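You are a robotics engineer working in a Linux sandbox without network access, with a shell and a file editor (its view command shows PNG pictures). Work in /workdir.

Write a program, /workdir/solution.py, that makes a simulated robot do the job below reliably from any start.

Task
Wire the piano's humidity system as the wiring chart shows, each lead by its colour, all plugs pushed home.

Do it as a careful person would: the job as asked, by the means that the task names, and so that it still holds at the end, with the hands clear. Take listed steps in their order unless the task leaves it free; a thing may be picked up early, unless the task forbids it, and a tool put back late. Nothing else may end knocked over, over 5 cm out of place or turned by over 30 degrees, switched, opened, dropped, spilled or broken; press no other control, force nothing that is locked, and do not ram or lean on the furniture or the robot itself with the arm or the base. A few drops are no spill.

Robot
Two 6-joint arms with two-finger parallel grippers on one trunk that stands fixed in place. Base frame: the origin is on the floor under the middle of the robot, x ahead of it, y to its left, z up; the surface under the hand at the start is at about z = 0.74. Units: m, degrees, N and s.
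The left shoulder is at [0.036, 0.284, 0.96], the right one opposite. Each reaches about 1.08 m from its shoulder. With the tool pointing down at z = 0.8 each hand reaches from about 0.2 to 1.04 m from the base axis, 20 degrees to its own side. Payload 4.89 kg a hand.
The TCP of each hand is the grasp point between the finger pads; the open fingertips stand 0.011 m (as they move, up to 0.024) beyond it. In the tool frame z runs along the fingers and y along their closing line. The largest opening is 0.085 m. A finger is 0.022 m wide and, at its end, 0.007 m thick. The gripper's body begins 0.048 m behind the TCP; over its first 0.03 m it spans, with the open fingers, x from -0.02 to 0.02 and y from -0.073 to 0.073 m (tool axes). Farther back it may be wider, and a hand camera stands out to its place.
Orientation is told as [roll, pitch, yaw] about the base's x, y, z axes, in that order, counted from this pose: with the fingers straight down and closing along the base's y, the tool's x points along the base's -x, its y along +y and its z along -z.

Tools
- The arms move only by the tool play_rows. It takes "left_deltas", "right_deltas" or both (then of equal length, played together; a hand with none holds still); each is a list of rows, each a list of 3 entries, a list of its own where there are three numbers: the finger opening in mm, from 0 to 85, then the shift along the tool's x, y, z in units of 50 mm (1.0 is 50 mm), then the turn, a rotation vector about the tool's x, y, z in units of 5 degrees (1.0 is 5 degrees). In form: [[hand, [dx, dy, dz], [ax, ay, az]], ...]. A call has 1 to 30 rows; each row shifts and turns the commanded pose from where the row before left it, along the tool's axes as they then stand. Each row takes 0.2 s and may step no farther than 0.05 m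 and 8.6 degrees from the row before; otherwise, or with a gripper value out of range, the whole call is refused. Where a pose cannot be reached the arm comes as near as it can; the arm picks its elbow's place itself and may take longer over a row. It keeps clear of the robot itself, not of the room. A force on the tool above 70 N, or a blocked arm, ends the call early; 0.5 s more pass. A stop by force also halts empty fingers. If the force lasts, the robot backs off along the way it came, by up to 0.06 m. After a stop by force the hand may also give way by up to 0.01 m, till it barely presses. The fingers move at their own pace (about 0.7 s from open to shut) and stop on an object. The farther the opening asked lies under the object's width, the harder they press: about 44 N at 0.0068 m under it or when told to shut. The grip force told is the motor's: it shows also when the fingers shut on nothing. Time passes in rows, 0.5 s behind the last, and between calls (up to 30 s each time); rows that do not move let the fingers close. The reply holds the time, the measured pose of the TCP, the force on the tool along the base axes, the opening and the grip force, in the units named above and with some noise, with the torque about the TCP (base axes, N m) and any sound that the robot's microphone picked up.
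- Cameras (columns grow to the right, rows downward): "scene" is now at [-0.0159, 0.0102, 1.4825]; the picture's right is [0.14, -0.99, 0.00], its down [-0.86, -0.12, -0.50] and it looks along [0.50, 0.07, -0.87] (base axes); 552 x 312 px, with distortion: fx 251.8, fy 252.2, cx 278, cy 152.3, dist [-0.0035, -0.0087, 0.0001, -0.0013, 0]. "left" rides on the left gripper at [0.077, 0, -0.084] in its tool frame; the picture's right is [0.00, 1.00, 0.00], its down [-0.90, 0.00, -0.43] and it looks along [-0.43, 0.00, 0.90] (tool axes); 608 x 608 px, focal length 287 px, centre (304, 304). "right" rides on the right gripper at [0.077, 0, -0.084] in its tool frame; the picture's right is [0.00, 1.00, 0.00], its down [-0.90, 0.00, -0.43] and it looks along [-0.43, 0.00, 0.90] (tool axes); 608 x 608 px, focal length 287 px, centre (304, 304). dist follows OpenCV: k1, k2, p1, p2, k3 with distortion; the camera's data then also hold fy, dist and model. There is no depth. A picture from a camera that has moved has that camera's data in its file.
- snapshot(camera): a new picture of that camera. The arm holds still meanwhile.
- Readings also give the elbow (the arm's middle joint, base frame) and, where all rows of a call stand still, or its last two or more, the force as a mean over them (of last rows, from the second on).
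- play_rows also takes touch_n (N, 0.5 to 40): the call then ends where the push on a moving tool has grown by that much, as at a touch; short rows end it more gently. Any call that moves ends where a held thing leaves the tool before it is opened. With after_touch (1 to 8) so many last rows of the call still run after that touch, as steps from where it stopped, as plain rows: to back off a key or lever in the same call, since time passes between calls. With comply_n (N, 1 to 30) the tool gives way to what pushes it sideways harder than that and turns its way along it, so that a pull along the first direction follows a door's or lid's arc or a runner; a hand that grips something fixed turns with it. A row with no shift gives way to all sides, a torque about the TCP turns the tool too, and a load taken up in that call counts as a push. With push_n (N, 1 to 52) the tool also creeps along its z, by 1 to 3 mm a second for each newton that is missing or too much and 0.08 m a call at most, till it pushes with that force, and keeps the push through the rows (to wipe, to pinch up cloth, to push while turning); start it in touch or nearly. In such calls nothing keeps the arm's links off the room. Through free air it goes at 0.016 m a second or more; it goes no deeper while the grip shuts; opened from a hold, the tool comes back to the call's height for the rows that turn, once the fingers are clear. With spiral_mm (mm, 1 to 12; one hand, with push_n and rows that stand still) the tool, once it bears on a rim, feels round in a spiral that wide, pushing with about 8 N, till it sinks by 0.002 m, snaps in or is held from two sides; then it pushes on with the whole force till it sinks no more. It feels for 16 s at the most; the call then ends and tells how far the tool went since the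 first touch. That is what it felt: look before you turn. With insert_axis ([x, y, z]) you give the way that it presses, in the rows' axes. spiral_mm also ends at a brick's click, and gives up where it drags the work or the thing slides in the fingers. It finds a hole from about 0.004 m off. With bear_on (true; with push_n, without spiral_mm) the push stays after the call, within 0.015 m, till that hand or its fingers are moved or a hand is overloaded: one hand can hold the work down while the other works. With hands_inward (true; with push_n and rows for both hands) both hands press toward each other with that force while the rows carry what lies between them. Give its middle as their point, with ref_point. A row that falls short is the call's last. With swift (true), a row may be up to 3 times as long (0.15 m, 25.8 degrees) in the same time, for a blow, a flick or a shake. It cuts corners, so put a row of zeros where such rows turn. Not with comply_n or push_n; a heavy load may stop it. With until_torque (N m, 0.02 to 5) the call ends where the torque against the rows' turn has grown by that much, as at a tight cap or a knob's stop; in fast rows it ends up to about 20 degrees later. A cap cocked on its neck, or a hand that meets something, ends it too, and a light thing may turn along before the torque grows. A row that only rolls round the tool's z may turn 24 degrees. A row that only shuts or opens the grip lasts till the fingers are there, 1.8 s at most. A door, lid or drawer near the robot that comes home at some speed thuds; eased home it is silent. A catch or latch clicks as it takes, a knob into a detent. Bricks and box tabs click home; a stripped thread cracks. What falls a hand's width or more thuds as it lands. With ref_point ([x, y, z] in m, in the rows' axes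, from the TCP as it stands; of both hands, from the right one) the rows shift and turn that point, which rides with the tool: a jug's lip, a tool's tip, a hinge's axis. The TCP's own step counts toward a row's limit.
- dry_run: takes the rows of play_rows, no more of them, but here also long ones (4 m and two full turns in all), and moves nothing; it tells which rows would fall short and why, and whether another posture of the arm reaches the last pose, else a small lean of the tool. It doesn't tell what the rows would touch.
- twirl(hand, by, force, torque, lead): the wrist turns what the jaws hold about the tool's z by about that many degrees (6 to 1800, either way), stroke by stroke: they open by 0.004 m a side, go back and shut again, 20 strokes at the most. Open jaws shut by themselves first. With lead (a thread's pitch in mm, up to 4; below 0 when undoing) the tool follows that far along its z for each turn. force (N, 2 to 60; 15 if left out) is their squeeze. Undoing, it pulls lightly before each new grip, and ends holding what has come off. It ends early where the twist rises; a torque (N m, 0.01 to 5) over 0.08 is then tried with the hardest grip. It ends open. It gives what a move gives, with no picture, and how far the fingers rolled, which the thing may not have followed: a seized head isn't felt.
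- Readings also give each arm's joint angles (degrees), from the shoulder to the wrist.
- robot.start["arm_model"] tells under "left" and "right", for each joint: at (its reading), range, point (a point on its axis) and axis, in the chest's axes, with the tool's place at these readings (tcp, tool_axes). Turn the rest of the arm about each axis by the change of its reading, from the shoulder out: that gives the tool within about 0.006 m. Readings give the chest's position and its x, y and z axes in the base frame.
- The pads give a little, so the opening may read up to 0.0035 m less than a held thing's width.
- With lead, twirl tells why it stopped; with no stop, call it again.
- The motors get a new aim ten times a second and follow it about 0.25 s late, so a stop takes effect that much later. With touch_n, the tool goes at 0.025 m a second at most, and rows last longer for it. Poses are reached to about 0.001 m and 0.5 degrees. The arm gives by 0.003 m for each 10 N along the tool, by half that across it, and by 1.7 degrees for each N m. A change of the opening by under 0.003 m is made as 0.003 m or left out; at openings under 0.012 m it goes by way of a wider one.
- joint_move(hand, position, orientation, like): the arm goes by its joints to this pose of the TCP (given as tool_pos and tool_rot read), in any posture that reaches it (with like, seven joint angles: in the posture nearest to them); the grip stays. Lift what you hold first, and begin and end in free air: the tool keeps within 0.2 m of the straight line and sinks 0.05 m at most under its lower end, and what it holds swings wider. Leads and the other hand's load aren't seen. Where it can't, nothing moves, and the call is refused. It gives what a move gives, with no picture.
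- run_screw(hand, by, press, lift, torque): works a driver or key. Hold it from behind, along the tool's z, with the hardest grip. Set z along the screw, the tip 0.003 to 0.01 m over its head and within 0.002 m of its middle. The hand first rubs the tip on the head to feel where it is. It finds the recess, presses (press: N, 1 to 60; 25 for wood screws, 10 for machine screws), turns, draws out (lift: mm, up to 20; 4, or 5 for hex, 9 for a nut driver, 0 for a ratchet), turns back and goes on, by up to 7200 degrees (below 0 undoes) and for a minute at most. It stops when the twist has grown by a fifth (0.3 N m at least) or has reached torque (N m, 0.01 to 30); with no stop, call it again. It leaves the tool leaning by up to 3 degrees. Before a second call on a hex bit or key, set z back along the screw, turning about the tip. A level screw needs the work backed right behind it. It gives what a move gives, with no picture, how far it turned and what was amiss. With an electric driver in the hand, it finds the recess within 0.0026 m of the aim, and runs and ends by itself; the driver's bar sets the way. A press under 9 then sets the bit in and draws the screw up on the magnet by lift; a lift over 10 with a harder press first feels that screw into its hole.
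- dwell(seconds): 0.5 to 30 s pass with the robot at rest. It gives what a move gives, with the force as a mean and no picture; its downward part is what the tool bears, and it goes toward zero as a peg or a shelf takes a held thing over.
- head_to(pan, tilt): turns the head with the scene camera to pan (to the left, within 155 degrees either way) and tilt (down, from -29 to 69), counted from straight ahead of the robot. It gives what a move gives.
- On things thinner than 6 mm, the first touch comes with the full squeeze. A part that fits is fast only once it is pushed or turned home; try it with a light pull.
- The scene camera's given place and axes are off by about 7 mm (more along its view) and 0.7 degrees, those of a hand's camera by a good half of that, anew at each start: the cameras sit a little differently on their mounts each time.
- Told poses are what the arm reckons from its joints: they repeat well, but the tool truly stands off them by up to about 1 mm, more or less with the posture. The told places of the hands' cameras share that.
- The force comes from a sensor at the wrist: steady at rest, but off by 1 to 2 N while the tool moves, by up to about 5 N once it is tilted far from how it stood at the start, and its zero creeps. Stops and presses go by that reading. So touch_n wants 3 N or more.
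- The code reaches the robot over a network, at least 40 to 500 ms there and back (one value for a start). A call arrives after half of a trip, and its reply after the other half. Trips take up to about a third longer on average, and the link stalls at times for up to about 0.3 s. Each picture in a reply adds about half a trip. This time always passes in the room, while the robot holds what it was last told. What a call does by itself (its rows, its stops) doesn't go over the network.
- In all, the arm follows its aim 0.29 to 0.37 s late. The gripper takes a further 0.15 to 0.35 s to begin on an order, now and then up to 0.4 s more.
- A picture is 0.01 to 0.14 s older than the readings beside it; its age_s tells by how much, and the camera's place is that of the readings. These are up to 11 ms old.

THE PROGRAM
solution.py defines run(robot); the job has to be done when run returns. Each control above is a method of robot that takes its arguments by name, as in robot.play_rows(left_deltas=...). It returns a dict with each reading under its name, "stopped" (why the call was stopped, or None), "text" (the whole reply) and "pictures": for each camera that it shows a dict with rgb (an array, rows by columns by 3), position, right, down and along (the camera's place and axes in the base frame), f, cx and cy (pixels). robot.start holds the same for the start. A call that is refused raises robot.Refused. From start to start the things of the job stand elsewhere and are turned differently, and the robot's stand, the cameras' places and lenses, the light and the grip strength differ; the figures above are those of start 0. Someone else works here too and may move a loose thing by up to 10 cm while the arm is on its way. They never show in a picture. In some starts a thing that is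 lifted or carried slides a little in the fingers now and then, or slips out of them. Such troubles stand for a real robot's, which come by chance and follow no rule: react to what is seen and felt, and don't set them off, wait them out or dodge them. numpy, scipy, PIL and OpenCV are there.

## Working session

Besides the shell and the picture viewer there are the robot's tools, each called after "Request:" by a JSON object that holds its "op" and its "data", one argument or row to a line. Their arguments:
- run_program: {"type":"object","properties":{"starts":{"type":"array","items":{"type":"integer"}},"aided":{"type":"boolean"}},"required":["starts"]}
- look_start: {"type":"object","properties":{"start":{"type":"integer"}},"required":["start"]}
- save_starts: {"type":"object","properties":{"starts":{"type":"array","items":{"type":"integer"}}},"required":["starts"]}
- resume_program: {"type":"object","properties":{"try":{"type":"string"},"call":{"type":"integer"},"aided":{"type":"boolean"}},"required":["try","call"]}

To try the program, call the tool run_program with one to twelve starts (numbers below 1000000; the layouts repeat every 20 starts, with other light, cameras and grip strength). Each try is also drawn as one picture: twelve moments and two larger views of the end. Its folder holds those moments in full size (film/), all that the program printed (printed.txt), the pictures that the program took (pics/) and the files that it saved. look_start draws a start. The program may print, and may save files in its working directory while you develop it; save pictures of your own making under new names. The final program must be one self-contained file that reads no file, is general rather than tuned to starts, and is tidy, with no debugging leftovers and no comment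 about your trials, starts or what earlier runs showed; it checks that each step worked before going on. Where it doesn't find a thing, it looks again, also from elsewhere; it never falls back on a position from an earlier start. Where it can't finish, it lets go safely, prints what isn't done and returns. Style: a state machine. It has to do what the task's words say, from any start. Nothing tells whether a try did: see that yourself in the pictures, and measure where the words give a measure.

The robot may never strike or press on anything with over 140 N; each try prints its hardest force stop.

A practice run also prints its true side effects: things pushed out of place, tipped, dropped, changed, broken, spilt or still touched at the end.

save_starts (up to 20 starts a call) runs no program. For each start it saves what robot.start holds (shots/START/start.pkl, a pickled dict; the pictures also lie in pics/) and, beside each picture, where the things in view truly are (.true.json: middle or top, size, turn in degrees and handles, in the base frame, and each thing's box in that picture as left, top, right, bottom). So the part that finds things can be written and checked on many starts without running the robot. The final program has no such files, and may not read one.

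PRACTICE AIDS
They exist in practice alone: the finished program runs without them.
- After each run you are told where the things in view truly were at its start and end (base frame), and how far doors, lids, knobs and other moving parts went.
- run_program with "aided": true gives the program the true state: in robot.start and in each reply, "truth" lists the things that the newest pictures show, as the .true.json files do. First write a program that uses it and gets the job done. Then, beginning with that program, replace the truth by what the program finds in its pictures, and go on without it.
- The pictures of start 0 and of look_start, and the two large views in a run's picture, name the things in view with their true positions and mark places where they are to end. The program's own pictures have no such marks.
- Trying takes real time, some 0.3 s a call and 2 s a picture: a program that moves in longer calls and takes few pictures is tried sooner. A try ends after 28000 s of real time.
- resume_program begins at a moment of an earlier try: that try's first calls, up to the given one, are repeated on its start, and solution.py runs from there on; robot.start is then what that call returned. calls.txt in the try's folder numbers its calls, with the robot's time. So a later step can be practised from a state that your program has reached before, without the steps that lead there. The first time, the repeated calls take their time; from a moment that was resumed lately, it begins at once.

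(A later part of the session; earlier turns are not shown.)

```bash
cd /workdir; cat > dev/base.py <<'EOF'
import time, math, pickle
import numpy as np, cv2
from scipy.spatial.transform import Rotation as Rot
R0 = np.diag([-1.0, 1.0, -1.0])
def rpy(roll, pitch, yaw):
    return Rot.from_euler('xyz', [roll, pitch, yaw], degrees=True).as_matrix() @ R0
def pose(r, h):
    return np.array(r[h + '_tool_pos']), rpy(*r[h + '_tool_rot'])
def rows_to(p0, Ra, p1, Rb, w, step=0.04, turn=7.0):
    rv = Rot.from_matrix(Ra.T @ Rb).as_rotvec()
    n = max(1, math.ceil(np.linalg.norm(p1 - p0) / step), math.ceil(np.degrees(np.linalg.norm(rv)) / turn))
    rows = []
    for i in range(n):
        Ri = Ra @ Rot.from_rotvec(rv * i / n).as_matrix()
        rows.append([w, list(Ri.T @ (p1 - p0) / n / 0.05), list(np.degrees(rv) / n / 5)])
    return rows
class Bot:
    def __init__(s, robot):
        s.robot = robot; s.r = robot.start; s.w = {'left': 85, 'right': 85}; s.n = 0
    def go(s, h, p, R, w=None, step=0.04, turn=7.0, **k):
        if w is not None: s.w[h] = w
        rows = rows_to(*pose(s.r, h), np.array(p, float), R, s.w[h], step, turn)
        for i in range(0, len(rows), 30):
            t = time.time()
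            s.r = s.robot.play_rows(**{h + '_deltas': rows[i:i + 30]}, **k)
            print('go', h, len(rows), np.round(p, 4), '->', s.r[h + '_tool_pos'], s.r[h + '_tool_rot'], s.r[h + '_contact_force'], 'w', s.r[h + '_width'], s.r[h + '_grip_force'], s.r['stopped'], 'clk', s.r['clock'], 'real %.1f' % (time.time() - t), list(s.r['pictures']))
            if s.r['stopped']: break
        return s.r
    def snap(s, h, name):
        t = time.time()
        r = s.robot.snapshot(camera=h)
        print('snap', name, 'real %.1f' % (time.time() - t), list(r), r.get('clock'))
        pickle.dump(r, open(name + '.pkl', 'wb'))
        return r
EOF
cat dev/base.py > solution.py; cat >> solution.py <<'EOF'
def run(robot):
    b = Bot(robot)
    print(robot.start.get('truth'))
    b.go('right', [0.45, -0.35, 1.0], rpy(0, 0, 0))
    print(b.r['text'])
    b.go('left', [0.45, 0.05, 0.95], rpy(0, 0, 0))
    b.snap('left', 'a0')
    for i, y in enumerate([0.2, 0.1, 0.0, -0.08]):
        b.go('left', [0.50, y, 0.82], rpy(0, -25, 0))
        b.snap('left', 'b%d' % i)
    b.go('left', [0.50, 0.0, 0.79], rpy(0, -25, 0))
    b.go('left', [0.53, 0.0, 0.78], rpy(0, -25, 0), w=20)
    b.snap('left', 'c0')
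    b.go('left', [0.45, 0.1, 0.88], rpy(0, -25, 0), w=40)
    b.go('left', [0.292, 0.23, 0.80], rpy(0, -20, 90))
    b.snap('left', 'd0')
    b.go('left', [0.292, 0.20, 0.79], rpy(0, -20, -70))
    b.snap('left', 'd1')
    b.go('left', [0.40, 0.17, 0.79], rpy(0, 0, 0), w=85)
    b.snap('left', 'd2')
    b.go('left', [0.40, 0.25, 0.95], rpy(0, 0, 0))
    b.go('right', [0.50, -0.16, 0.82], rpy(0, -25, 0))
    r = b.snap('right', 'e0')
    print(r['text'])
    b.go('right', [0.284, -0.22, 0.80], rpy(0, -20, -90))
    b.snap('right', 'e1')
    b.go('right', [0.284, -0.18, 0.79], rpy(0, -20, 70))
    b.snap('right', 'e2')
EOF
```

```text
(no output)
```

Request:
{"op": "run_program", "data": {
  "starts": [0],
  "aided": true
}}

```text
start 0: the program ran to its end; ended at 33 s after 28 calls; force stops 1, the hardest at 70 N; side effects: none; picture: runs/003_start0/film.png
truly, at the start (base frame, m): black lead middle [0.455, 0.086, 0.744]; black plug middle [0.401, 0.293, 0.747], turned 13.0 degrees; black plug middle [0.497, -0.122, 0.747], turned -177.0 degrees; red lead middle [0.42, -0.038, 0.743]; red plug middle [0.414, 0.176, 0.747], turned 1.0 degrees; red plug middle [0.425, -0.252, 0.747], turned -178.0 degrees; white lead middle [0.288, 0.006, 0.743]; white plug middle [0.292, 0.221, 0.747], turned -1.0 degrees; white plug middle [0.284, -0.21, 0.747], turned 179.0 degrees; yellow lead middle [0.466, -0.039, 0.743]; yellow plug middle [0.48, 0.17, 0.747], turned 14.0 degrees; yellow plug middle [0.462, -0.247, 0.747], turned -162.0 degrees; blue lead middle [0.376, -0.055, 0.743]; blue plug middle [0.37, 0.159, 0.747], turned 2.0 degrees; blue plug middle [0.382, -0.268, 0.747], turned -178.0 degrees; felt buffer middle [0.612, 0.35,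 0.749], turned -90.0 degrees
truly, at the end (base frame, m): black lead middle [0.455, 0.086, 0.744]; black plug middle [0.401, 0.293, 0.747], turned 13.0 degrees; black plug middle [0.497, -0.122, 0.747], turned -177.0 degrees; red lead middle [0.42, -0.038, 0.743]; red plug middle [0.414, 0.176, 0.747], turned 1.0 degrees; red plug middle [0.425, -0.252, 0.747], turned -178.0 degrees; white lead middle [0.288, 0.006, 0.743]; white plug middle [0.292, 0.221, 0.747], turned -1.0 degrees; white plug middle [0.284, -0.21, 0.747], turned 179.0 degrees; yellow lead middle [0.466, -0.039, 0.743]; yellow plug middle [0.48, 0.17, 0.747], turned 14.0 degrees; yellow plug middle [0.462, -0.247, 0.747], turned -162.0 degrees; blue lead middle [0.376, -0.055, 0.743]; blue plug middle [0.37, 0.159, 0.747], turned 2.0 degrees; blue plug middle [0.382, -0.268, 0.747], turned -178.0 degrees; pedal box cover middle [0.432, 0.395, 0.768], turned 0.0 degrees
851 0.0 None clk 7.1 real 1.4 []
snap b1 real 1.1 ['stopped', 'text', 'taken', 'truth', 'pictures'] None
go left 3 [0.5  0.   0.82] -> [0.4997, 0.0012, 0.82] [-0.2, -25.0, 0.2] [-0.6, 0.5, -0.2] w 0.0851 0.0 None clk 8.5 real 1.5 []
snap b2 real 1.2 ['stopped', 'text', 'taken', 'truth', 'pictures'] None
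go left 3 [ 0.5  -0.08  0.82] -> [0.5, -0.0801, 0.8208] [-0.3, -25.0, 0.2] [-0.4, 0.2, 0.1] w 0.0851 0.1 None clk 9.9 real 1.6 []
snap b3 real 1.2 ['stopped', 'text', 'taken', 'truth', 'pictures'] None
go left 3 [0.5  0.   0.79] -> [0.5002, -0.0002, 0.7905] [0.0, -24.9, -0.1] [-0.5, 0.4, 0.0] w 0.0851 0.1 None clk 11.3 real 1.5 []
go left 1 [0.53 0.   0.78] -> [0.5207, 0.0003, 0.7816] [0.0, -24.8, -0.4] [-2.3, 1.2, 1.8] w 0.0851 0.2 stopped in row 1 (left hand): the force on the tool passed its limit at 70 N (the readings are from after the stop); the commanded pose is now the measured one clk 12.3 real 1.8 []
snap c0 real 1.0 ['stopped', 'text', 'taken', 'truth', 'pictures'] None
go left 4 [0.45 0.1  0.88] -> [0.4508, 0.0989, 0.8808] [0.1, -24.9, -0.1] [-0.4, 0.1, -0.2] w 0.04 0.0 None clk 13.9 real 1.1 []
go left 13 [0.292 0.23  0.8  ] -> [0.2911, 0.229, 0.8008] [0.0, -20.1, 90.4] [-0.1, -0.5, -0.4] w 0.04 0.0 None clk 17.2 real 2.3 []
snap d0 real 1.6 ['stopped', 'text', 'taken', 'truth', 'pictures'] None
go left 23 [0.292 0.2   0.79 ] -> [0.2914, 0.217, 0.796] [0.2, -19.9, 18.6] [-0.3, 0.1, -0.2] w 0.04 0.1 None clk 20.2 real 2.3 []
snap d1 real 1.0 ['stopped', 'text', 'taken', 'truth', 'pictures'] None
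go left 4 [0.4  0.17 0.79] -> [0.4001, 0.1699, 0.7899] [-0.2, -0.1, 0.0] [0.2, -0.1, -0.3] w 0.0847 0.1 None clk 22.0 real 1.0 []
snap d2 real 1.0 ['stopped', 'text', 'taken', 'truth', 'pictures'] None
go left 5 [0.4  0.25 0.95] -> [0.3998, 0.2497, 0.9503] [0.1, 0.0, 0.1] [-0.2, -0.1, -0.6] w 0.0847 0.0 None clk 23.8 real 1.1 []
go right 7 [ 0.5  -0.16  0.82] -> [0.4996, -0.1597, 0.8207] [-0.1, -24.8, -0.2] [-0.2, 0.1, 0.7] w 0.0851 0.0 None clk 25.9 real 1.7 []
snap e0 real 1.0 ['stopped', 'text', 'taken', 'truth', 'pictures'] None
taken
go right 13 [ 0.284 -0.22   0.8  ] -> [0.284, -0.2216, 0.7981] [0.3, -19.8, -90.1] [0.2, -0.4, 1.1] w 0.0851 0.1 None clk 29.3 real 2.0 []
snap e1 real 1.3 ['stopped', 'text', 'taken', 'truth', 'pictures'] None
go right 23 [ 0.284 -0.18   0.79 ] -> [0.2846, -0.2016, 0.7944] [0.1, -20.2, -13.4] [-0.2, 0.0, 1.0] w 0.0851 0.1 None clk 32.5 real 2.0 []
snap e2 real 1.0 ['stopped', 'text', 'taken', 'truth', 'pictures'] None
```

```bash
cd /workdir; ls runs/003_start0 runs/003_start0/pics | head -80 | tr '\n' ' '; cut -c1-400 runs/003_start0/printed.txt | sed -n 2,32p; cut -c1-250 runs/003_start0/calls.txt | tail -22
cat > dev/mont.py <<'EOF'
import sys, pickle, numpy as np, cv2
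def load(f):
    d = pickle.load(open(f, 'rb'))
    return list(d['pictures'].values())[0] if 'pictures' in d else d
def mont(ims, cols, out):
    h = max(i.shape[0] for i in ims); w = max(i.shape[1] for i in ims)
    rows = -(-len(ims) // cols)
    M = np.zeros((rows * h, cols * w, 3), np.uint8)
    for k, i in enumerate(ims):
        M[k // cols * h:k // cols * h + i.shape[0], k % cols * w:k % cols * w + i.shape[1]] = i
    cv2.imwrite(out, M[..., ::-1])
if __name__ == '__main__':
    mont([load(f)['rgb'][::-1, ::-1] for f in sys.argv[3:]], int(sys.argv[2]), sys.argv[1])
EOF
cd runs/003_start0; python3 ../../dev/mont.py ../../v/m.png 3 b0.pkl b1.pkl b2.pkl b3.pkl c0.pkl e0.pkl
```

```text
runs/003_start0: a0.pkl b0.pkl b1.pkl b2.pkl b3.pkl c0.pkl calls.txt d0.pkl d1.pkl d2.pkl e0.pkl e1.pkl e2.pkl film film.png pics printed.txt solution.py  runs/003_start0/pics: 000_left.json 000_left.png 000_right.json 000_right.png 000_scene.json 000_scene.png 003_left.json 003_left.png 006_left.json 006_left.png 008_left.json 008_left.png 010_left.json 010_left.png 012_left.json 012_left.png 016_left.json 016_left.png 020_left.json 020_left.png 022_left.json 022_left.png 024_left.json 024_left.png 028_right.json 028_right.png 031_right.json 031_right.png 033_right.json 033_right.png go right 6 [ 0.45 -0.35  1.  ] -> [0.4495, -0.3498, 0.9996] [0.0, -0.2, 0.0] [0.6, -0.2, 0.3] w 0.0851 0.0 None clk 1.9 real 2.3 []
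clock: 1.9
left_tool_pos: [0.5232, 0.2013, 1.0536]
left_tool_rot: [0.0, 0.0, 0.1]
left_contact_force: [-0.1, -0.1, -0.4]
left_moment: [0.0, -0.02, -0.01]
left_width: 0.0851
left_grip_force: 0.0
left_joint angles: [10.1, 1.7, 0.0, 101.5, 103.2, 90.0, 10.2]
left_elbow: [0.0711, 0.4111, 1.3852]
right_tool_pos: [0.4495, -0.3498, 0.9996]
right_tool_rot: [0.0, -0.2, 0.0]
right_contact_force: [0.6, -0.2, 0.3]
right_moment: [0.03, 0.07, -0.02]
right_width: 0.0851
right_grip_force: 0.0
right_joint angles: [-9.5, -13.2, 0.0, 123.0, 109.9, 90.0, -9.5]
right_elbow: [-0.035, -0.3969, 1.374]
right joints allow a turn about the tool's z of: [180.0, -160.0]
chest position: [-0.0002, 0.0, 0.96]
chest axes: [[1.0, -0.0001, 0.0], [0.0001, 1.0, 0.0], [0.0, 0.0, 1.0]]
head pan, tilt: [8.3, 59.9]
go left 5 [0.45 0.05 0.95] -> [0.45, 0.0503, 0.9502] [0.2, -0.1, 0.1] [0.1, 0.4, 0.1] w 0.0851 0.0 None clk 3.6 real 1.9 []
snap a0 real 1.2 ['stopped', 'text', 'taken', 'truth', 'pictures'] None
go left 6 [0.5  0.2  0.82] -> [0.4997, 0.2001, 0.8197] [-0.2, -25.0, -0.2] [-0.5, 0.1, 0.2] w 0.0851 0.0 None clk 5.7 real 2.3 []
snap b0 real 1.8 ['stopped', 'text', 'taken', 'truth', 'pictures'] None
go left 3 [0.5  0.1  0.82] -> [0.5005, 0.0984, 0.8196] [0.3, -25.0, -0.1] [-0.9, 0.7, 0.0] w 0.0851 0.0 None clk 7.1 real 1.4 []
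snap b1 real 1.1 ['stopped', 'text', 'taken', 'truth', 'pictures'] None
go left 3 [0.5  0.   0.82] -> [0.4997, 0.0012, 0.82] [-0.2, -25.0, 0.2] [-0.6, 0.5, -0.2] w 0.0851 0.0 None clk 8.5 real 1.5 []
snap b2 real 1.2 ['stopped', 'text', 'taken', 'truth', 'pictures'] None
go left 3 [ 0.5  -0.08  0.82] -> [0.5, -0.0801, 0.8208] [-0.3, -25.0, 0.2] [-0.4, 0.2, 0.1] w 0.0851 0.1 None clk 9.9 real 1.6 []
7 7.1 s snapshot
8 8.5 s play_rows
9 8.6 s snapshot
10 9.9 s play_rows
11 9.9 s snapshot
12 11.3 s play_rows
13 12.3 s play_rows
14 12.4 s snapshot
15 13.9 s play_rows
16 17.2 s play_rows
17 17.3 s snapshot
18 20.2 s play_rows
19 20.3 s snapshot
20 22.0 s play_rows
21 22.1 s snapshot
22 23.8 s play_rows
23 25.9 s play_rows
24 26.0 s snapshot
25 29.3 s play_rows
26 29.4 s snapshot
27 32.5 s play_rows
28 32.6 s snapshot
```

View /workdir/v/m.png

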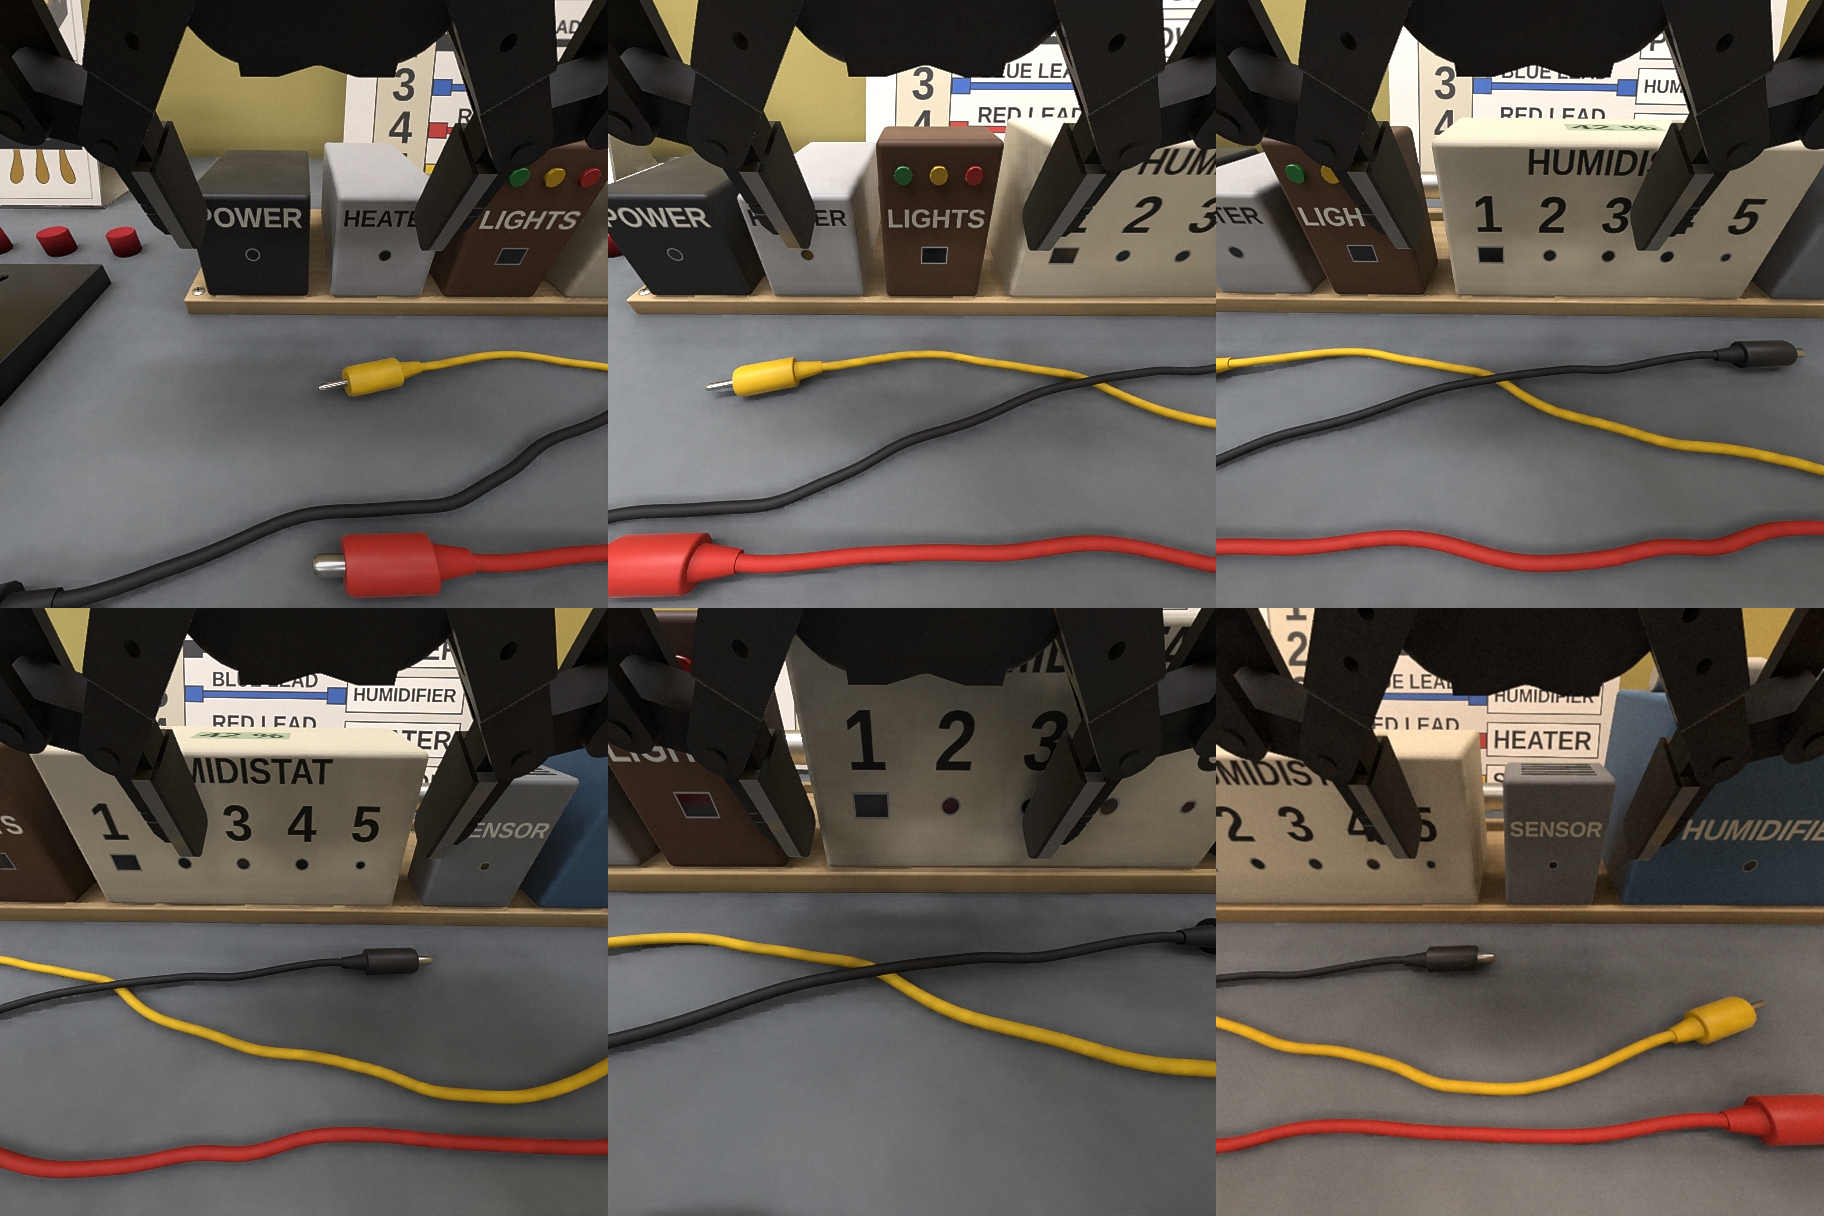

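```bash
cd /workdir/runs/003_start0; python3 ../../dev/mont.py ../../v/m.png 3 a0.pkl d0.pkl d1.pkl d2.pkl e1.pkl e2.pkl; python3 -c "
import pickle
d=pickle.load(open('b2.pkl','rb')); print(d['taken'], [t['name'] for t in d['truth']] if isinstance(d['truth'],list) else d['truth'].keys()); print(str(d['truth'])[:1500])"
```

```text
 ['black lead', 'black plug', 'black plug', 'red lead', 'red plug', 'red plug', 'white lead', 'white plug', 'white plug', 'yellow lead', 'yellow plug', 'yellow plug', 'blue lead', 'blue plug', 'blue plug', 'key cleaner bottle']
[{'name': 'black lead', 'centre': [0.455, 0.086, 0.744], 'corners': [[0.406, 0.271, 0.747], [0.496, -0.1, 0.747], [0.496, -0.1, 0.747], [0.406, 0.271, 0.747]], 'top_z': 0.747}, {'name': 'black plug', 'centre': [0.401, 0.293, 0.747], 'size': [0.014, 0.014, 0.048], 'yaw': 13.0, 'tilt': 90, 'foot_top_z': [0.739, 0.755]}, {'name': 'black plug', 'centre': [0.497, -0.122, 0.747], 'size': [0.014, 0.014, 0.048], 'yaw': -177.0, 'tilt': 90, 'foot_top_z': [0.739, 0.755]}, {'name': 'red lead', 'centre': [0.42, -0.038, 0.743], 'corners': [[0.415, 0.154, 0.747], [0.425, -0.23, 0.747], [0.425, -0.23, 0.747], [0.415, 0.154, 0.747]], 'top_z': 0.747}, {'name': 'red plug', 'centre': [0.414, 0.176, 0.747], 'size': [0.014, 0.014, 0.048], 'yaw': 1.0, 'tilt': 90, 'foot_top_z': [0.74, 0.754]}, {'name': 'red plug', 'centre': [0.425, -0.252, 0.747], 'size': [0.014, 0.014, 0.048], 'yaw': -178.0, 'tilt': 90, 'foot_top_z': [0.74, 0.754]}, {'name': 'white lead', 'centre': [0.288, 0.006, 0.743], 'corners': [[0.291, 0.198, 0.747], [0.284, -0.186, 0.747], [0.284, -0.186, 0.747], [0.291, 0.198, 0.747]], 'top_z': 0.747}, {'name': 'white plug', 'centre': [0.292, 0.221, 0.747], 'size': [0.016, 0.014, 0.051], 'yaw': -1.0, 'tilt': 90, 'foot_top_z': [0.74, 0.754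]}, {'name': 'white plug', 'centre': [0.284, -0.21, 0.747], 'size': [0.016, 0.014, 0.051], 'yaw': 179.0, 'tilt': 90, 'foot_top_z': [0.74, 0.754]}, {'name': 'yellow lead', 'centre': [0.466, -0.039, 0.743], 'corners': [[0.455, -0.225, 0.747], [0.455, -0.225, 0
```

View /workdir/v/m.png

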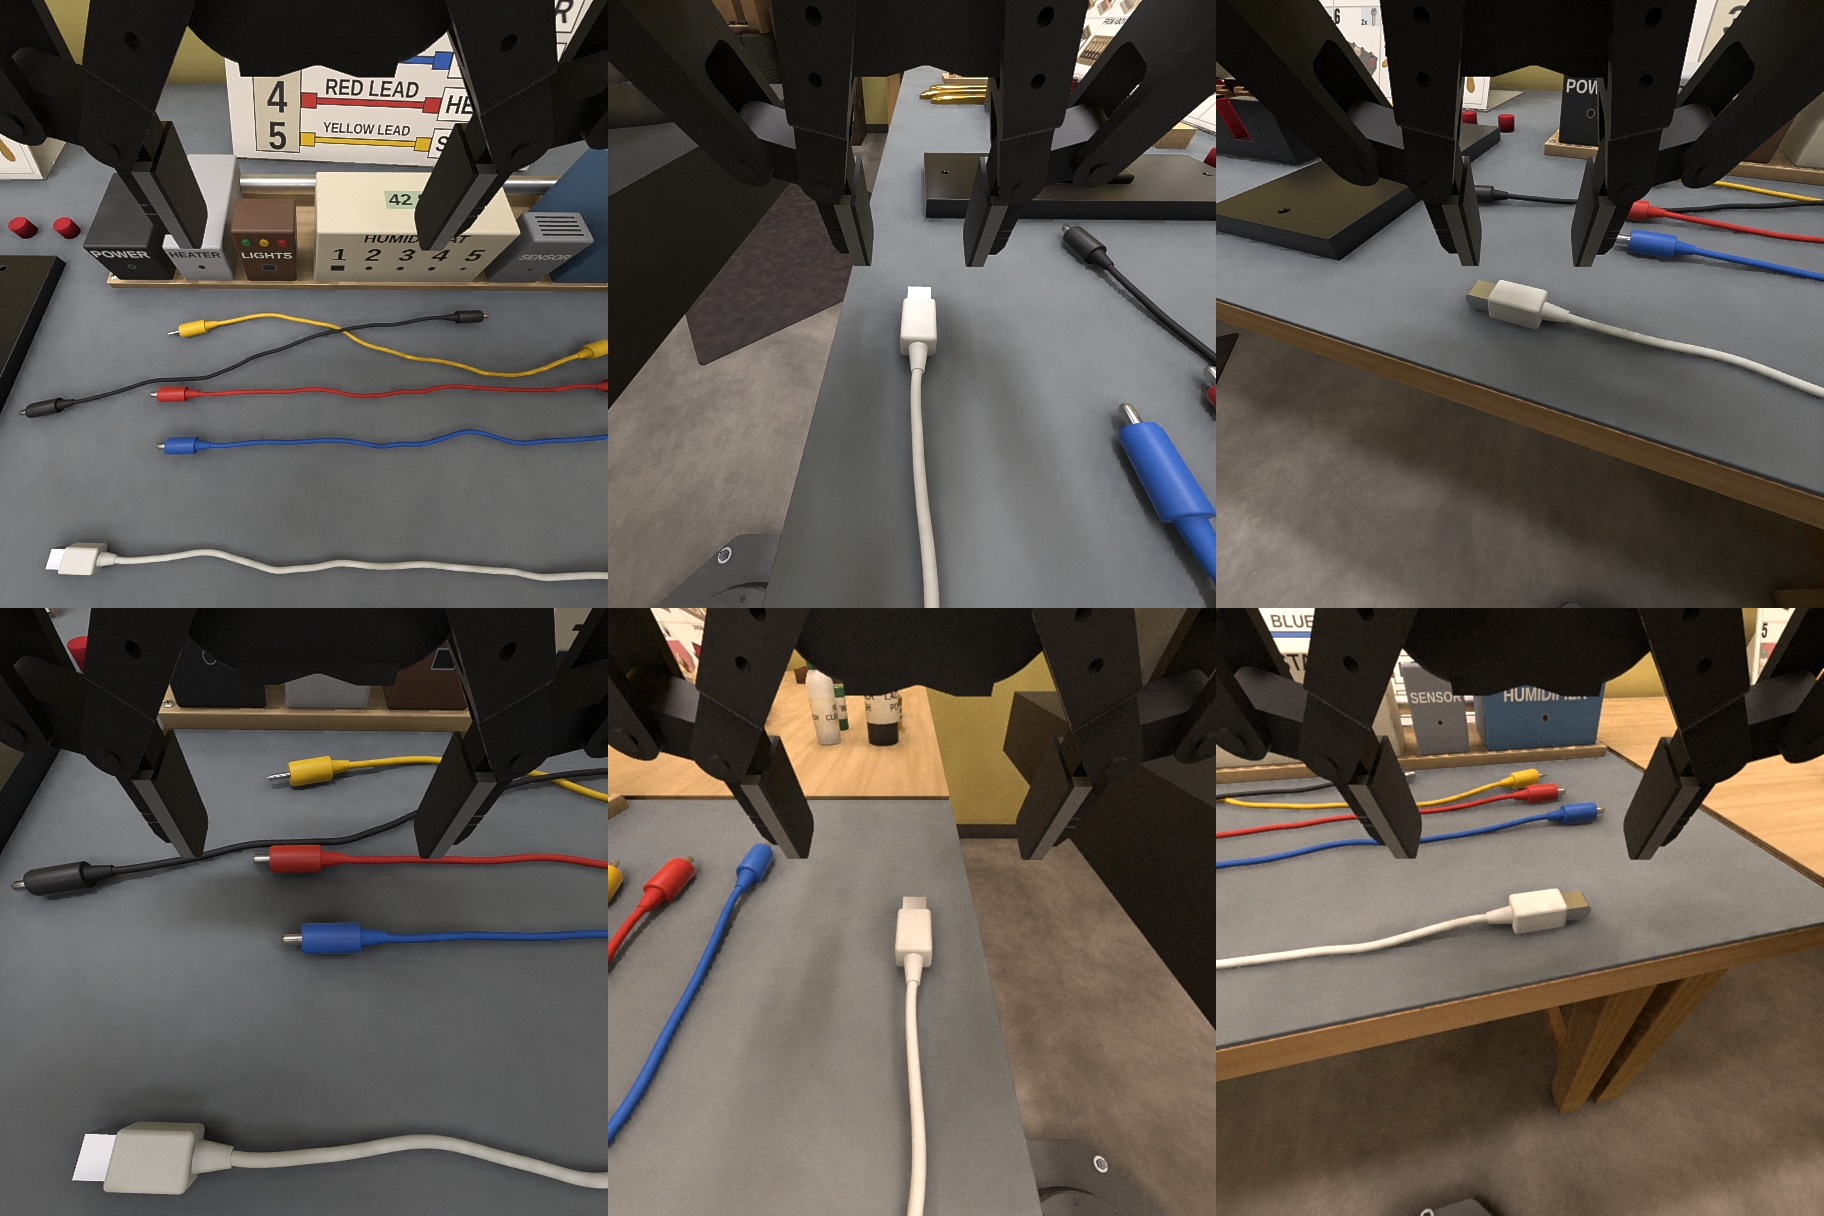

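```bash
cd /workdir; cat > dev/tri.py <<'EOF'
import sys; sys.path.insert(0,'dev')
from mont import *
def ray(p,u,v):
    d=p['along']+p['right']*(u-p['cx'])/p['f']+p['down']*(v-p['cy'])/p['f']; return d/np.linalg.norm(d)
def tri(obs):
    A=np.zeros((3,3));b=np.zeros(3)
    for p,u,v in obs:
        d=ray(p,u,v);M=np.eye(3)-np.outer(d,d);A+=M;b+=M@p['position']
    return np.linalg.solve(A,b)
def proj(p,X):
    d=np.asarray(X)-p['position']; z=d@p['along']
    return np.stack([p['cx']+p['f']*(d@p['right'])/z,p['cy']+p['f']*(d@p['down'])/z],-1)
if __name__=='__main__':
    P={k:load(f'runs/003_start0/{k}.pkl') for k in 'a0 b0 b1 b2 b3 c0 e0 e2'.split()}
    off={'b0':(0,0),'b1':(608,0),'b2':(1216,0),'b3':(0,608),'c0':(608,608),'e0':(1216,608)}
    def o(k,x,y): return (P[k],607-(x-off[k][0]),607-(y-off[k][1]))
    for n,obs in dict(power=[o('b0',252.5,255),o('b1',674,255)],heater=[o('b0',385,255.5),o('b1',807,255),o('b2',1237,253)],lights=[o('b0',511,256),o('b1',934,255),o('b2',1362,254)],
        s1=[o('b1',1063,256),o('b2',1491,255),o('b3',126,862),o('c0',871,805)],s2=[o('b1',1123,256),o('b2',1549.5,255.5),o('b3',184.5,863),o('c0',950.5,806)],s3=[o('b1',1182,256),o('b2',1608,256),o('b3',243,863.5)],
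        s4=[o('b2',1667,257),o('b3',302,864),o('c0',1109,806)],s5=[o('b2',1726,257.5),o('b3',360,865),o('c0',1188,806)]).items():
        print(n,tri(obs).round(4))
    # rectify front face
    outs=[]
    for k in 'b0 b1 b2 b3 e0'.split():
        Y,Z=np.meshgrid(np.arange(0.28,-0.33,-0.0004),np.arange(0.85,0.735,-0.0004))
        uv=proj(P[k],np.stack([Y*0+0.548,Y,Z],-1)).astype(np.float32)
        outs.append(cv2.remap(P[k]['rgb'],uv[...,0],uv[...,1],cv2.INTER_CUBIC))
    mont([outs[i] for i in (0,1,3,4)],1,'v/m.png')
EOF
python3 dev/tri.py
```

```text
power [0.5327 0.2265 0.7855]
heater [0.5334 0.1543 0.785 ]
lights [0.5323 0.0855 0.7853]
s1 [0.5329 0.0156 0.7853]
s2 [ 0.5323 -0.0164  0.7853]
s3 [ 0.5321 -0.0483  0.7853]
s4 [ 0.5327 -0.0805  0.785 ]
s5 [ 0.5319 -0.1122  0.7852]
```

```bash
cd /workdir; sed -i 's/Y\*0+0.548/Y*0+0.5322/; s/np.arange(0.28,-0.33,-0.0004),np.arange(0.85,0.735,-0.0004)/np.arange(0.28,-0.35,-0.0004),np.arange(0.86,0.735,-0.0004)/' dev/tri.py; python3 dev/tri.py >/dev/null
```

```text
(no output)
```

View /workdir/v/m.png

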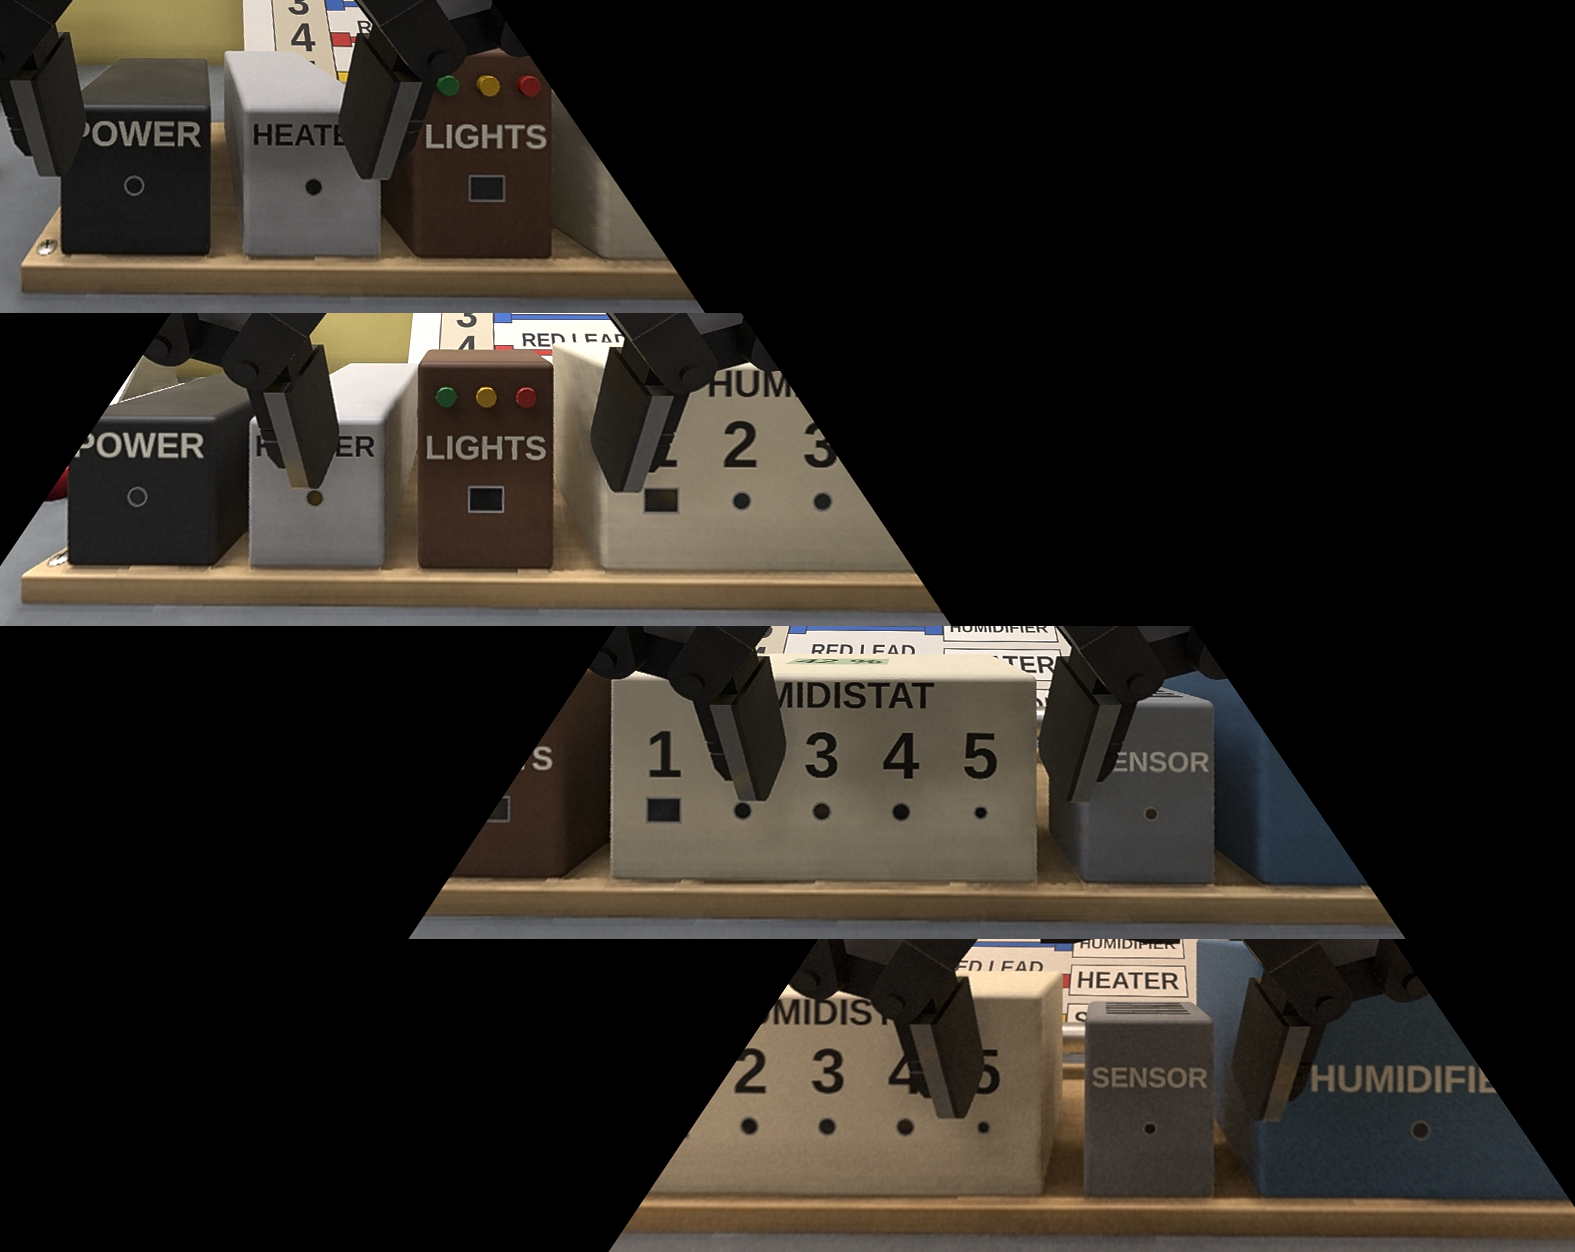

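```bash
cd /workdir; cat > dev/t1.py <<'EOF'
import sys; sys.path.insert(0,'dev')
from tri import *
outs=[]
for k,c,yaw in [('d2',(0.414,0.176),1),('d2',(0.37,0.159),2),('d2',(0.48,0.17),14),('b0',(0.414,0.176),1),('b0',(0.48,0.17),14),('e0',(0.497,-0.122),-177),('d0',(0.292,0.221),-1),('d1',(0.292,0.221),-1),('e2',(0.284,-0.21),179)]:
    p=load(f'runs/003_start0/{k}.pkl')
    a=np.radians(yaw+90); e=np.array([np.cos(a),np.sin(a),0]); n=np.array([-e[1],e[0],0])
    A,B=np.meshgrid(np.arange(-0.04,0.04,0.0002),np.arange(0.02,-0.02,-0.0002))
    X=np.array([*c,0.747])+A[...,None]*e+B[...,None]*n
    uv=proj(p,X).astype(np.float32)
    im=cv2.remap(p['rgb'],uv[...,0],uv[...,1],cv2.INTER_CUBIC)
    for i in range(0,400,25): im[:8 if i%50 else 16,i]=255
    outs.append(im)
mont(outs,3,'v/m.png')
EOF
python3 dev/t1.py
```

```text
(no output)
```

View /workdir/v/m.png

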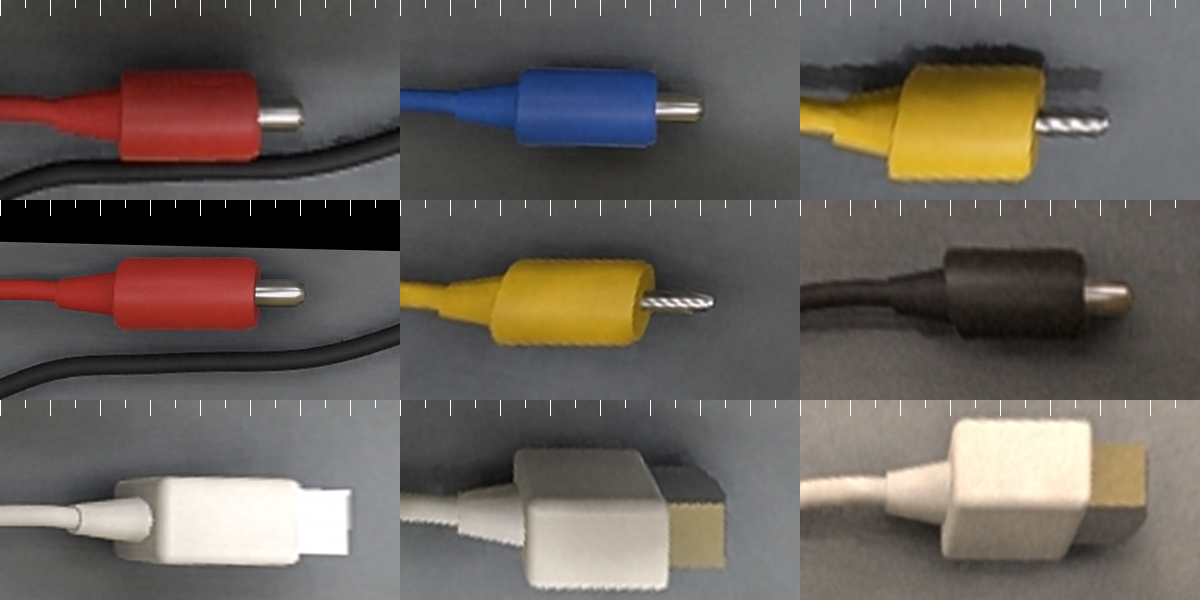

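```bash
cd /workdir; cat dev/base.py > solution.py; cat >> solution.py <<'EOF'
def extra(r):
    keys = ('clock', 'left_', 'right_', 'chest', 'head')
    return [l for l in r['text'].split('\n') if not l.startswith(keys) and 'joints allow' not in l]
def run(robot):
    b = Bot(robot)
    T = 15
    plug = [t for t in robot.start['truth'] if t['name'] == 'blue plug' and t['centre'][1] > 0][0]
    yaw = plug['yaw'] + 90
    e = np.array([math.cos(math.radians(yaw)), math.sin(math.radians(yaw)), 0])
    c = np.array(plug['centre']) - 0.003 * e
    R = rpy(0, -T, yaw)
    g = c - 0.003 * e
    tcp = g - R[:, 2] * 0.0222
    print('grasp', tcp)
    b.go('right', [0.47, -0.21, 0.82], rpy(0, -20, 65), w=85)
    b.go('left', tcp + [0, 0, 0.06], R, w=30)
    b.snap('left', 'a0')
    b.go('left', tcp + [0, 0, 0.01], R)
    b.go('left', tcp, R, step=0.003, touch_n=5)
    b.snap('left', 'a1')
    b.r = robot.play_rows(left_deltas=[[0, [0, 0, 0], [0, 0, 0]]]); b.w['left'] = 0
    print(b.r['text'])
    b.snap('left', 'a2')
    b.go('left', tcp + [0, 0, 0.05], R)
    b.snap('left', 'a3')
    S = np.array([0.5322, -0.0483, 0.7852])
    R = rpy(0, -T, 0)
    def at(gap): return S - [gap + 0.010 + 0.017, 0, 0] - R[:, 2] * 0.0222
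    b.go('left', at(0.04) + [0, 0.03, 0.01], R)
    b.go('left', at(0.006), R)
    b.snap('left', 'a4'); b.snap('right', 'r4')
    for i in range(12):
        b.r = robot.play_rows(left_deltas=[[0, list(R.T @ [0.002 / 0.05, 0, 0]), [0, 0, 0]]])
        print(i, b.r['left_tool_pos'], b.r['left_tool_rot'], b.r['left_contact_force'], b.r['left_moment'], extra(b.r))
        if i in (3, 6): b.snap('right', 'r5%d' % i)
        if b.r['left_contact_force'][0] < -32: break
    b.snap('left', 'a6'); b.snap('right', 'r6')
    b.r = robot.play_rows(left_deltas=[[0, list(R.T @ [-0.003 / 0.05, 0, 0]), [0, 0, 0]]])
    print(b.r['left_tool_pos'], b.r['left_contact_force'])
    b.r = robot.play_rows(left_deltas=[[24, [0, 0, 0], [0, 0, 0]]]); b.w['left'] = 24
    b.go('left', at(0.0) + [0, 0, 0.05], R)
    b.snap('left', 'a7'); b.snap('right', 'r7')
    print([t for t in b.r['truth'] if 'blue' in t['name']])
EOF
```

```text
(no output)
```

Request:
{"op": "run_program", "data": {
  "starts": [0],
  "aided": true
}}

```text
start 0: the program ran to its end; ended at 30 s after 33 calls; force stops 0; side effects: none; picture: runs/004_start0/film.png
truly, at the start (base frame, m): black lead middle [0.455, 0.086, 0.744]; black plug middle [0.401, 0.293, 0.747], turned 13.0 degrees; black plug middle [0.497, -0.122, 0.747], turned -177.0 degrees; red lead middle [0.42, -0.038, 0.743]; red plug middle [0.414, 0.176, 0.747], turned 1.0 degrees; red plug middle [0.425, -0.252, 0.747], turned -178.0 degrees; white lead middle [0.288, 0.006, 0.743]; white plug middle [0.292, 0.221, 0.747], turned -1.0 degrees; white plug middle [0.284, -0.21, 0.747], turned 179.0 degrees; yellow lead middle [0.466, -0.039, 0.743]; yellow plug middle [0.48, 0.17, 0.747], turned 14.0 degrees; yellow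 plug middle [0.462, -0.247, 0.747], turned -162.0 degrees; blue lead middle [0.376, -0.055, 0.743]; blue plug middle [0.37, 0.159, 0.747], turned 2.0 degrees; blue plug middle [0.382, -0.268, 0.747], turned -178.0 degrees; felt buffer middle [0.612, 0.35, 0.749], turned -90.0 degrees
truly, at the end (base frame, m): black lead middle [0.455, 0.087, 0.744]; black plug middle [0.401, 0.293, 0.747], turned 13.0 degrees; black plug middle [0.497, -0.122, 0.747], turned -175.0 degrees; red lead middle [0.42, -0.038, 0.743]; red plug middle [0.415, 0.176, 0.747], turned 1.0 degrees; red plug middle [0.426, -0.252, 0.747], turned -179.0 degrees; white lead middle [0.288, 0.006, 0.743]; white plug middle [0.292, 0.221, 0.747], turned -1.0 degrees; white plug middle [0.284, -0.21, 0.747], turned 179.0 degrees; yellow lead middle [0.466, -0.039, 0.743]; yellow plug middle [0.48, 0.17, 0.747], turned 14.0 degrees; yellow plug middle [0.462, -0.247, 0.747], turned -162.0 degrees; blue lead middle [0.368, -0.132, 0.744]; blue plug middle [0.507, -0.043, 0.747], turned -95.0 degrees; blue plug middle [0.388, -0.312, 0.747], turned -152.0 degrees; wiring chart middle [0.833, -0.057, 0.873], turned -93.0 degrees
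, -0.2, -1.0] w 0.0141 44.3 None clk 11.4 real 2.1 []
snap a3 real 1.5 ['stopped', 'text', 'taken', 'truth', 'pictures'] None
go left 14 [ 0.4595 -0.0183  0.8166] -> [0.4594, -0.0192, 0.8169] [-0.4, -15.2, -0.3] [-0.5, 0.4, -0.5] w 0.0141 43.4 None clk 15.0 real 7.3 []
go left 2 [ 0.4935 -0.0483  0.8066] -> [0.4928, -0.0483, 0.8068] [0.3, -15.1, 0.1] [-0.4, 0.6, -0.3] w 0.0141 44.0 None clk 16.1 real 1.6 []
snap a4 real 1.2 ['stopped', 'text', 'taken', 'truth', 'pictures'] None
snap r4 real 1.2 ['stopped', 'text', 'taken', 'truth', 'pictures'] None
0 [0.4953, -0.0478, 0.8065] [0.3, -15.1, 0.1] [-0.5, 0.1, -0.4] [-0.05, -0.07, 0.01] []
1 [0.4973, -0.0485, 0.8062] [0.3, -15.1, 0.1] [-0.6, 0.3, 0.0] [-0.07, -0.1, 0.02] []
2 [0.4993, -0.0483, 0.8063] [0.3, -15.1, 0.1] [-0.5, 0.7, -0.2] [-0.12, -0.1, 0.0] []
3 [0.4997, -0.0482, 0.8063] [0.3, -14.9, 0.1] [-5.8, 0.5, 0.2] [-0.09, -0.02, 0.02] []
snap r53 real 1.4 ['stopped', 'text', 'taken', 'truth', 'pictures'] None
4 [0.4997, -0.0482, 0.8064] [0.3, -14.7, 0.0] [-8.8, -0.1, 1.0] [-0.04, 0.01, 0.02] []
5 [0.4997, -0.048, 0.8065] [0.4, -14.4, 0.1] [-14.4, 2.7, 2.3] [-0.08, 0.14, 0.08] []
6 [0.4998, -0.048, 0.8066] [0.4, -14.2, 0.1] [-20.2, 2.5, 3.1] [0.0, 0.19, 0.11] []
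snap r56 real 1.9 ['stopped', 'text', 'taken', 'truth', 'pictures'] None
7 [0.5, -0.0478, 0.8065] [0.5, -13.9, 0.0] [-25.9, 2.7, 3.2] [-0.01, 0.29, 0.11] []
8 [0.5005, -0.048, 0.8057] [0.6, -13.5, 0.1] [-31.2, 4.2, 2.9] [0.05, 0.43, 0.17] []
9 [0.5008, -0.048, 0.8053] [0.6, -13.3, 0.0] [-33.5, 3.6, 1.2] [0.02, 0.47, 0.13] []
snap a6 real 1.2 ['stopped', 'text', 'taken', 'truth', 'pictures'] None
snap r6 real 1.3 ['stopped', 'text', 'taken', 'truth', 'pictures'] None
[0.5007, -0.0479, 0.805] [-25.5, 1.3, -1.5]
go left 2 [ 0.4995 -0.0483  0.8566] -> [0.5063, -0.048, 0.8596] [0.0, -16.3, 0.0] [-0.1, 0.4, -0.5] w 0.0244 0.1 None clk 29.2 real 1.4 []
snap a7 real 1.1 ['stopped', 'text', 'taken', 'truth', 'pictures'] None
snap r7 real 1.0 ['stopped', 'text', 'taken', 'truth', 'pictures'] None
[{'name': 'blue lead', 'centre': [0.368, -0.132, 0.744], 'corners': [[0.331, -0.203, 0.742], [0.378, -0.292, 0.747], [0.485, -0.041, 0.748], [0.39, -0.049, 0.745]], 'top_z': 0.748}, {'name': 'blue plug', 'centre': [0.507, -0.043, 0.747], 'size': [0.014, 0.014, 0.048], 'yaw': -95.0, 'tilt': 88, 'foot_top_z': [0.739, 0.756]}, {'name': 'blue plug', 'centre': [0.388, -0.312, 0.747], 'size': [0.014, 0.014, 0.048], 'yaw': -152.0, 'tilt': 90, 'foot_top_z': [0.74, 0.754]}]
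```

```bash
cd /workdir/runs/004_start0; python3 ../../dev/mont.py ../../v/m.png 3 a1.pkl a2.pkl a4.pkl r4.pkl r6.pkl a7.pkl; head -30 printed.txt | cut -c1-200 | grep -v -e right_ -e chest -e head
```

```text
grasp [0.37040992 0.14726137 0.76844355]
go right 10 [ 0.47 -0.21  0.82] -> [0.4701, -0.2103, 0.8204] [-0.2, -19.8, 65.0] [0.6, -0.2, -0.8] w 0.0851 0.0 None clk 2.7 real 1.7 []
go left 14 [0.3704 0.1473 0.8284] -> [0.3696, 0.1477, 0.8283] [-0.2, -14.9, 91.9] [-0.3, 0.0, -0.3] w 0.0304 0.0 None clk 6.2 real 2.2 []
snap a0 real 1.9 ['stopped', 'text', 'taken', 'truth', 'pictures'] None
go left 2 [0.3704 0.1473 0.7784] -> [0.3708, 0.1476, 0.7788] [0.2, -15.1, 91.9] [-0.1, -0.3, -0.3] w 0.0304 0.0 None clk 7.3 real 1.0 []
go left 4 [0.3704 0.1473 0.7684] -> [0.3701, 0.1472, 0.7677] [0.2, -15.1, 91.9] [-0.1, -0.3, 0.3] w 0.0304 0.0 None clk 8.8 real 1.0 []
snap a1 real 1.0 ['stopped', 'text', 'taken', 'truth', 'pictures'] None
clock: 10.2
left_tool_pos: [0.3702, 0.1472, 0.7677]
left_tool_rot: [0.2, -15.1, 91.9]
left_contact_force: [0.0, -0.2, 0.3]
left_mean force: [-0.06, -0.28, 0.14]
left_moment: [0.0, -0.01, 0.03]
left_width: 0.0141
left_grip_force: 43.9
left_joint angles: [30.0, 20.5, 0.0, 130.3, 142.5, 102.7, 122.9]
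left_elbow: [0.186, 0.3391, 1.358]
left joints allow a turn about the tool's z of: [290.0, -50.0]
```

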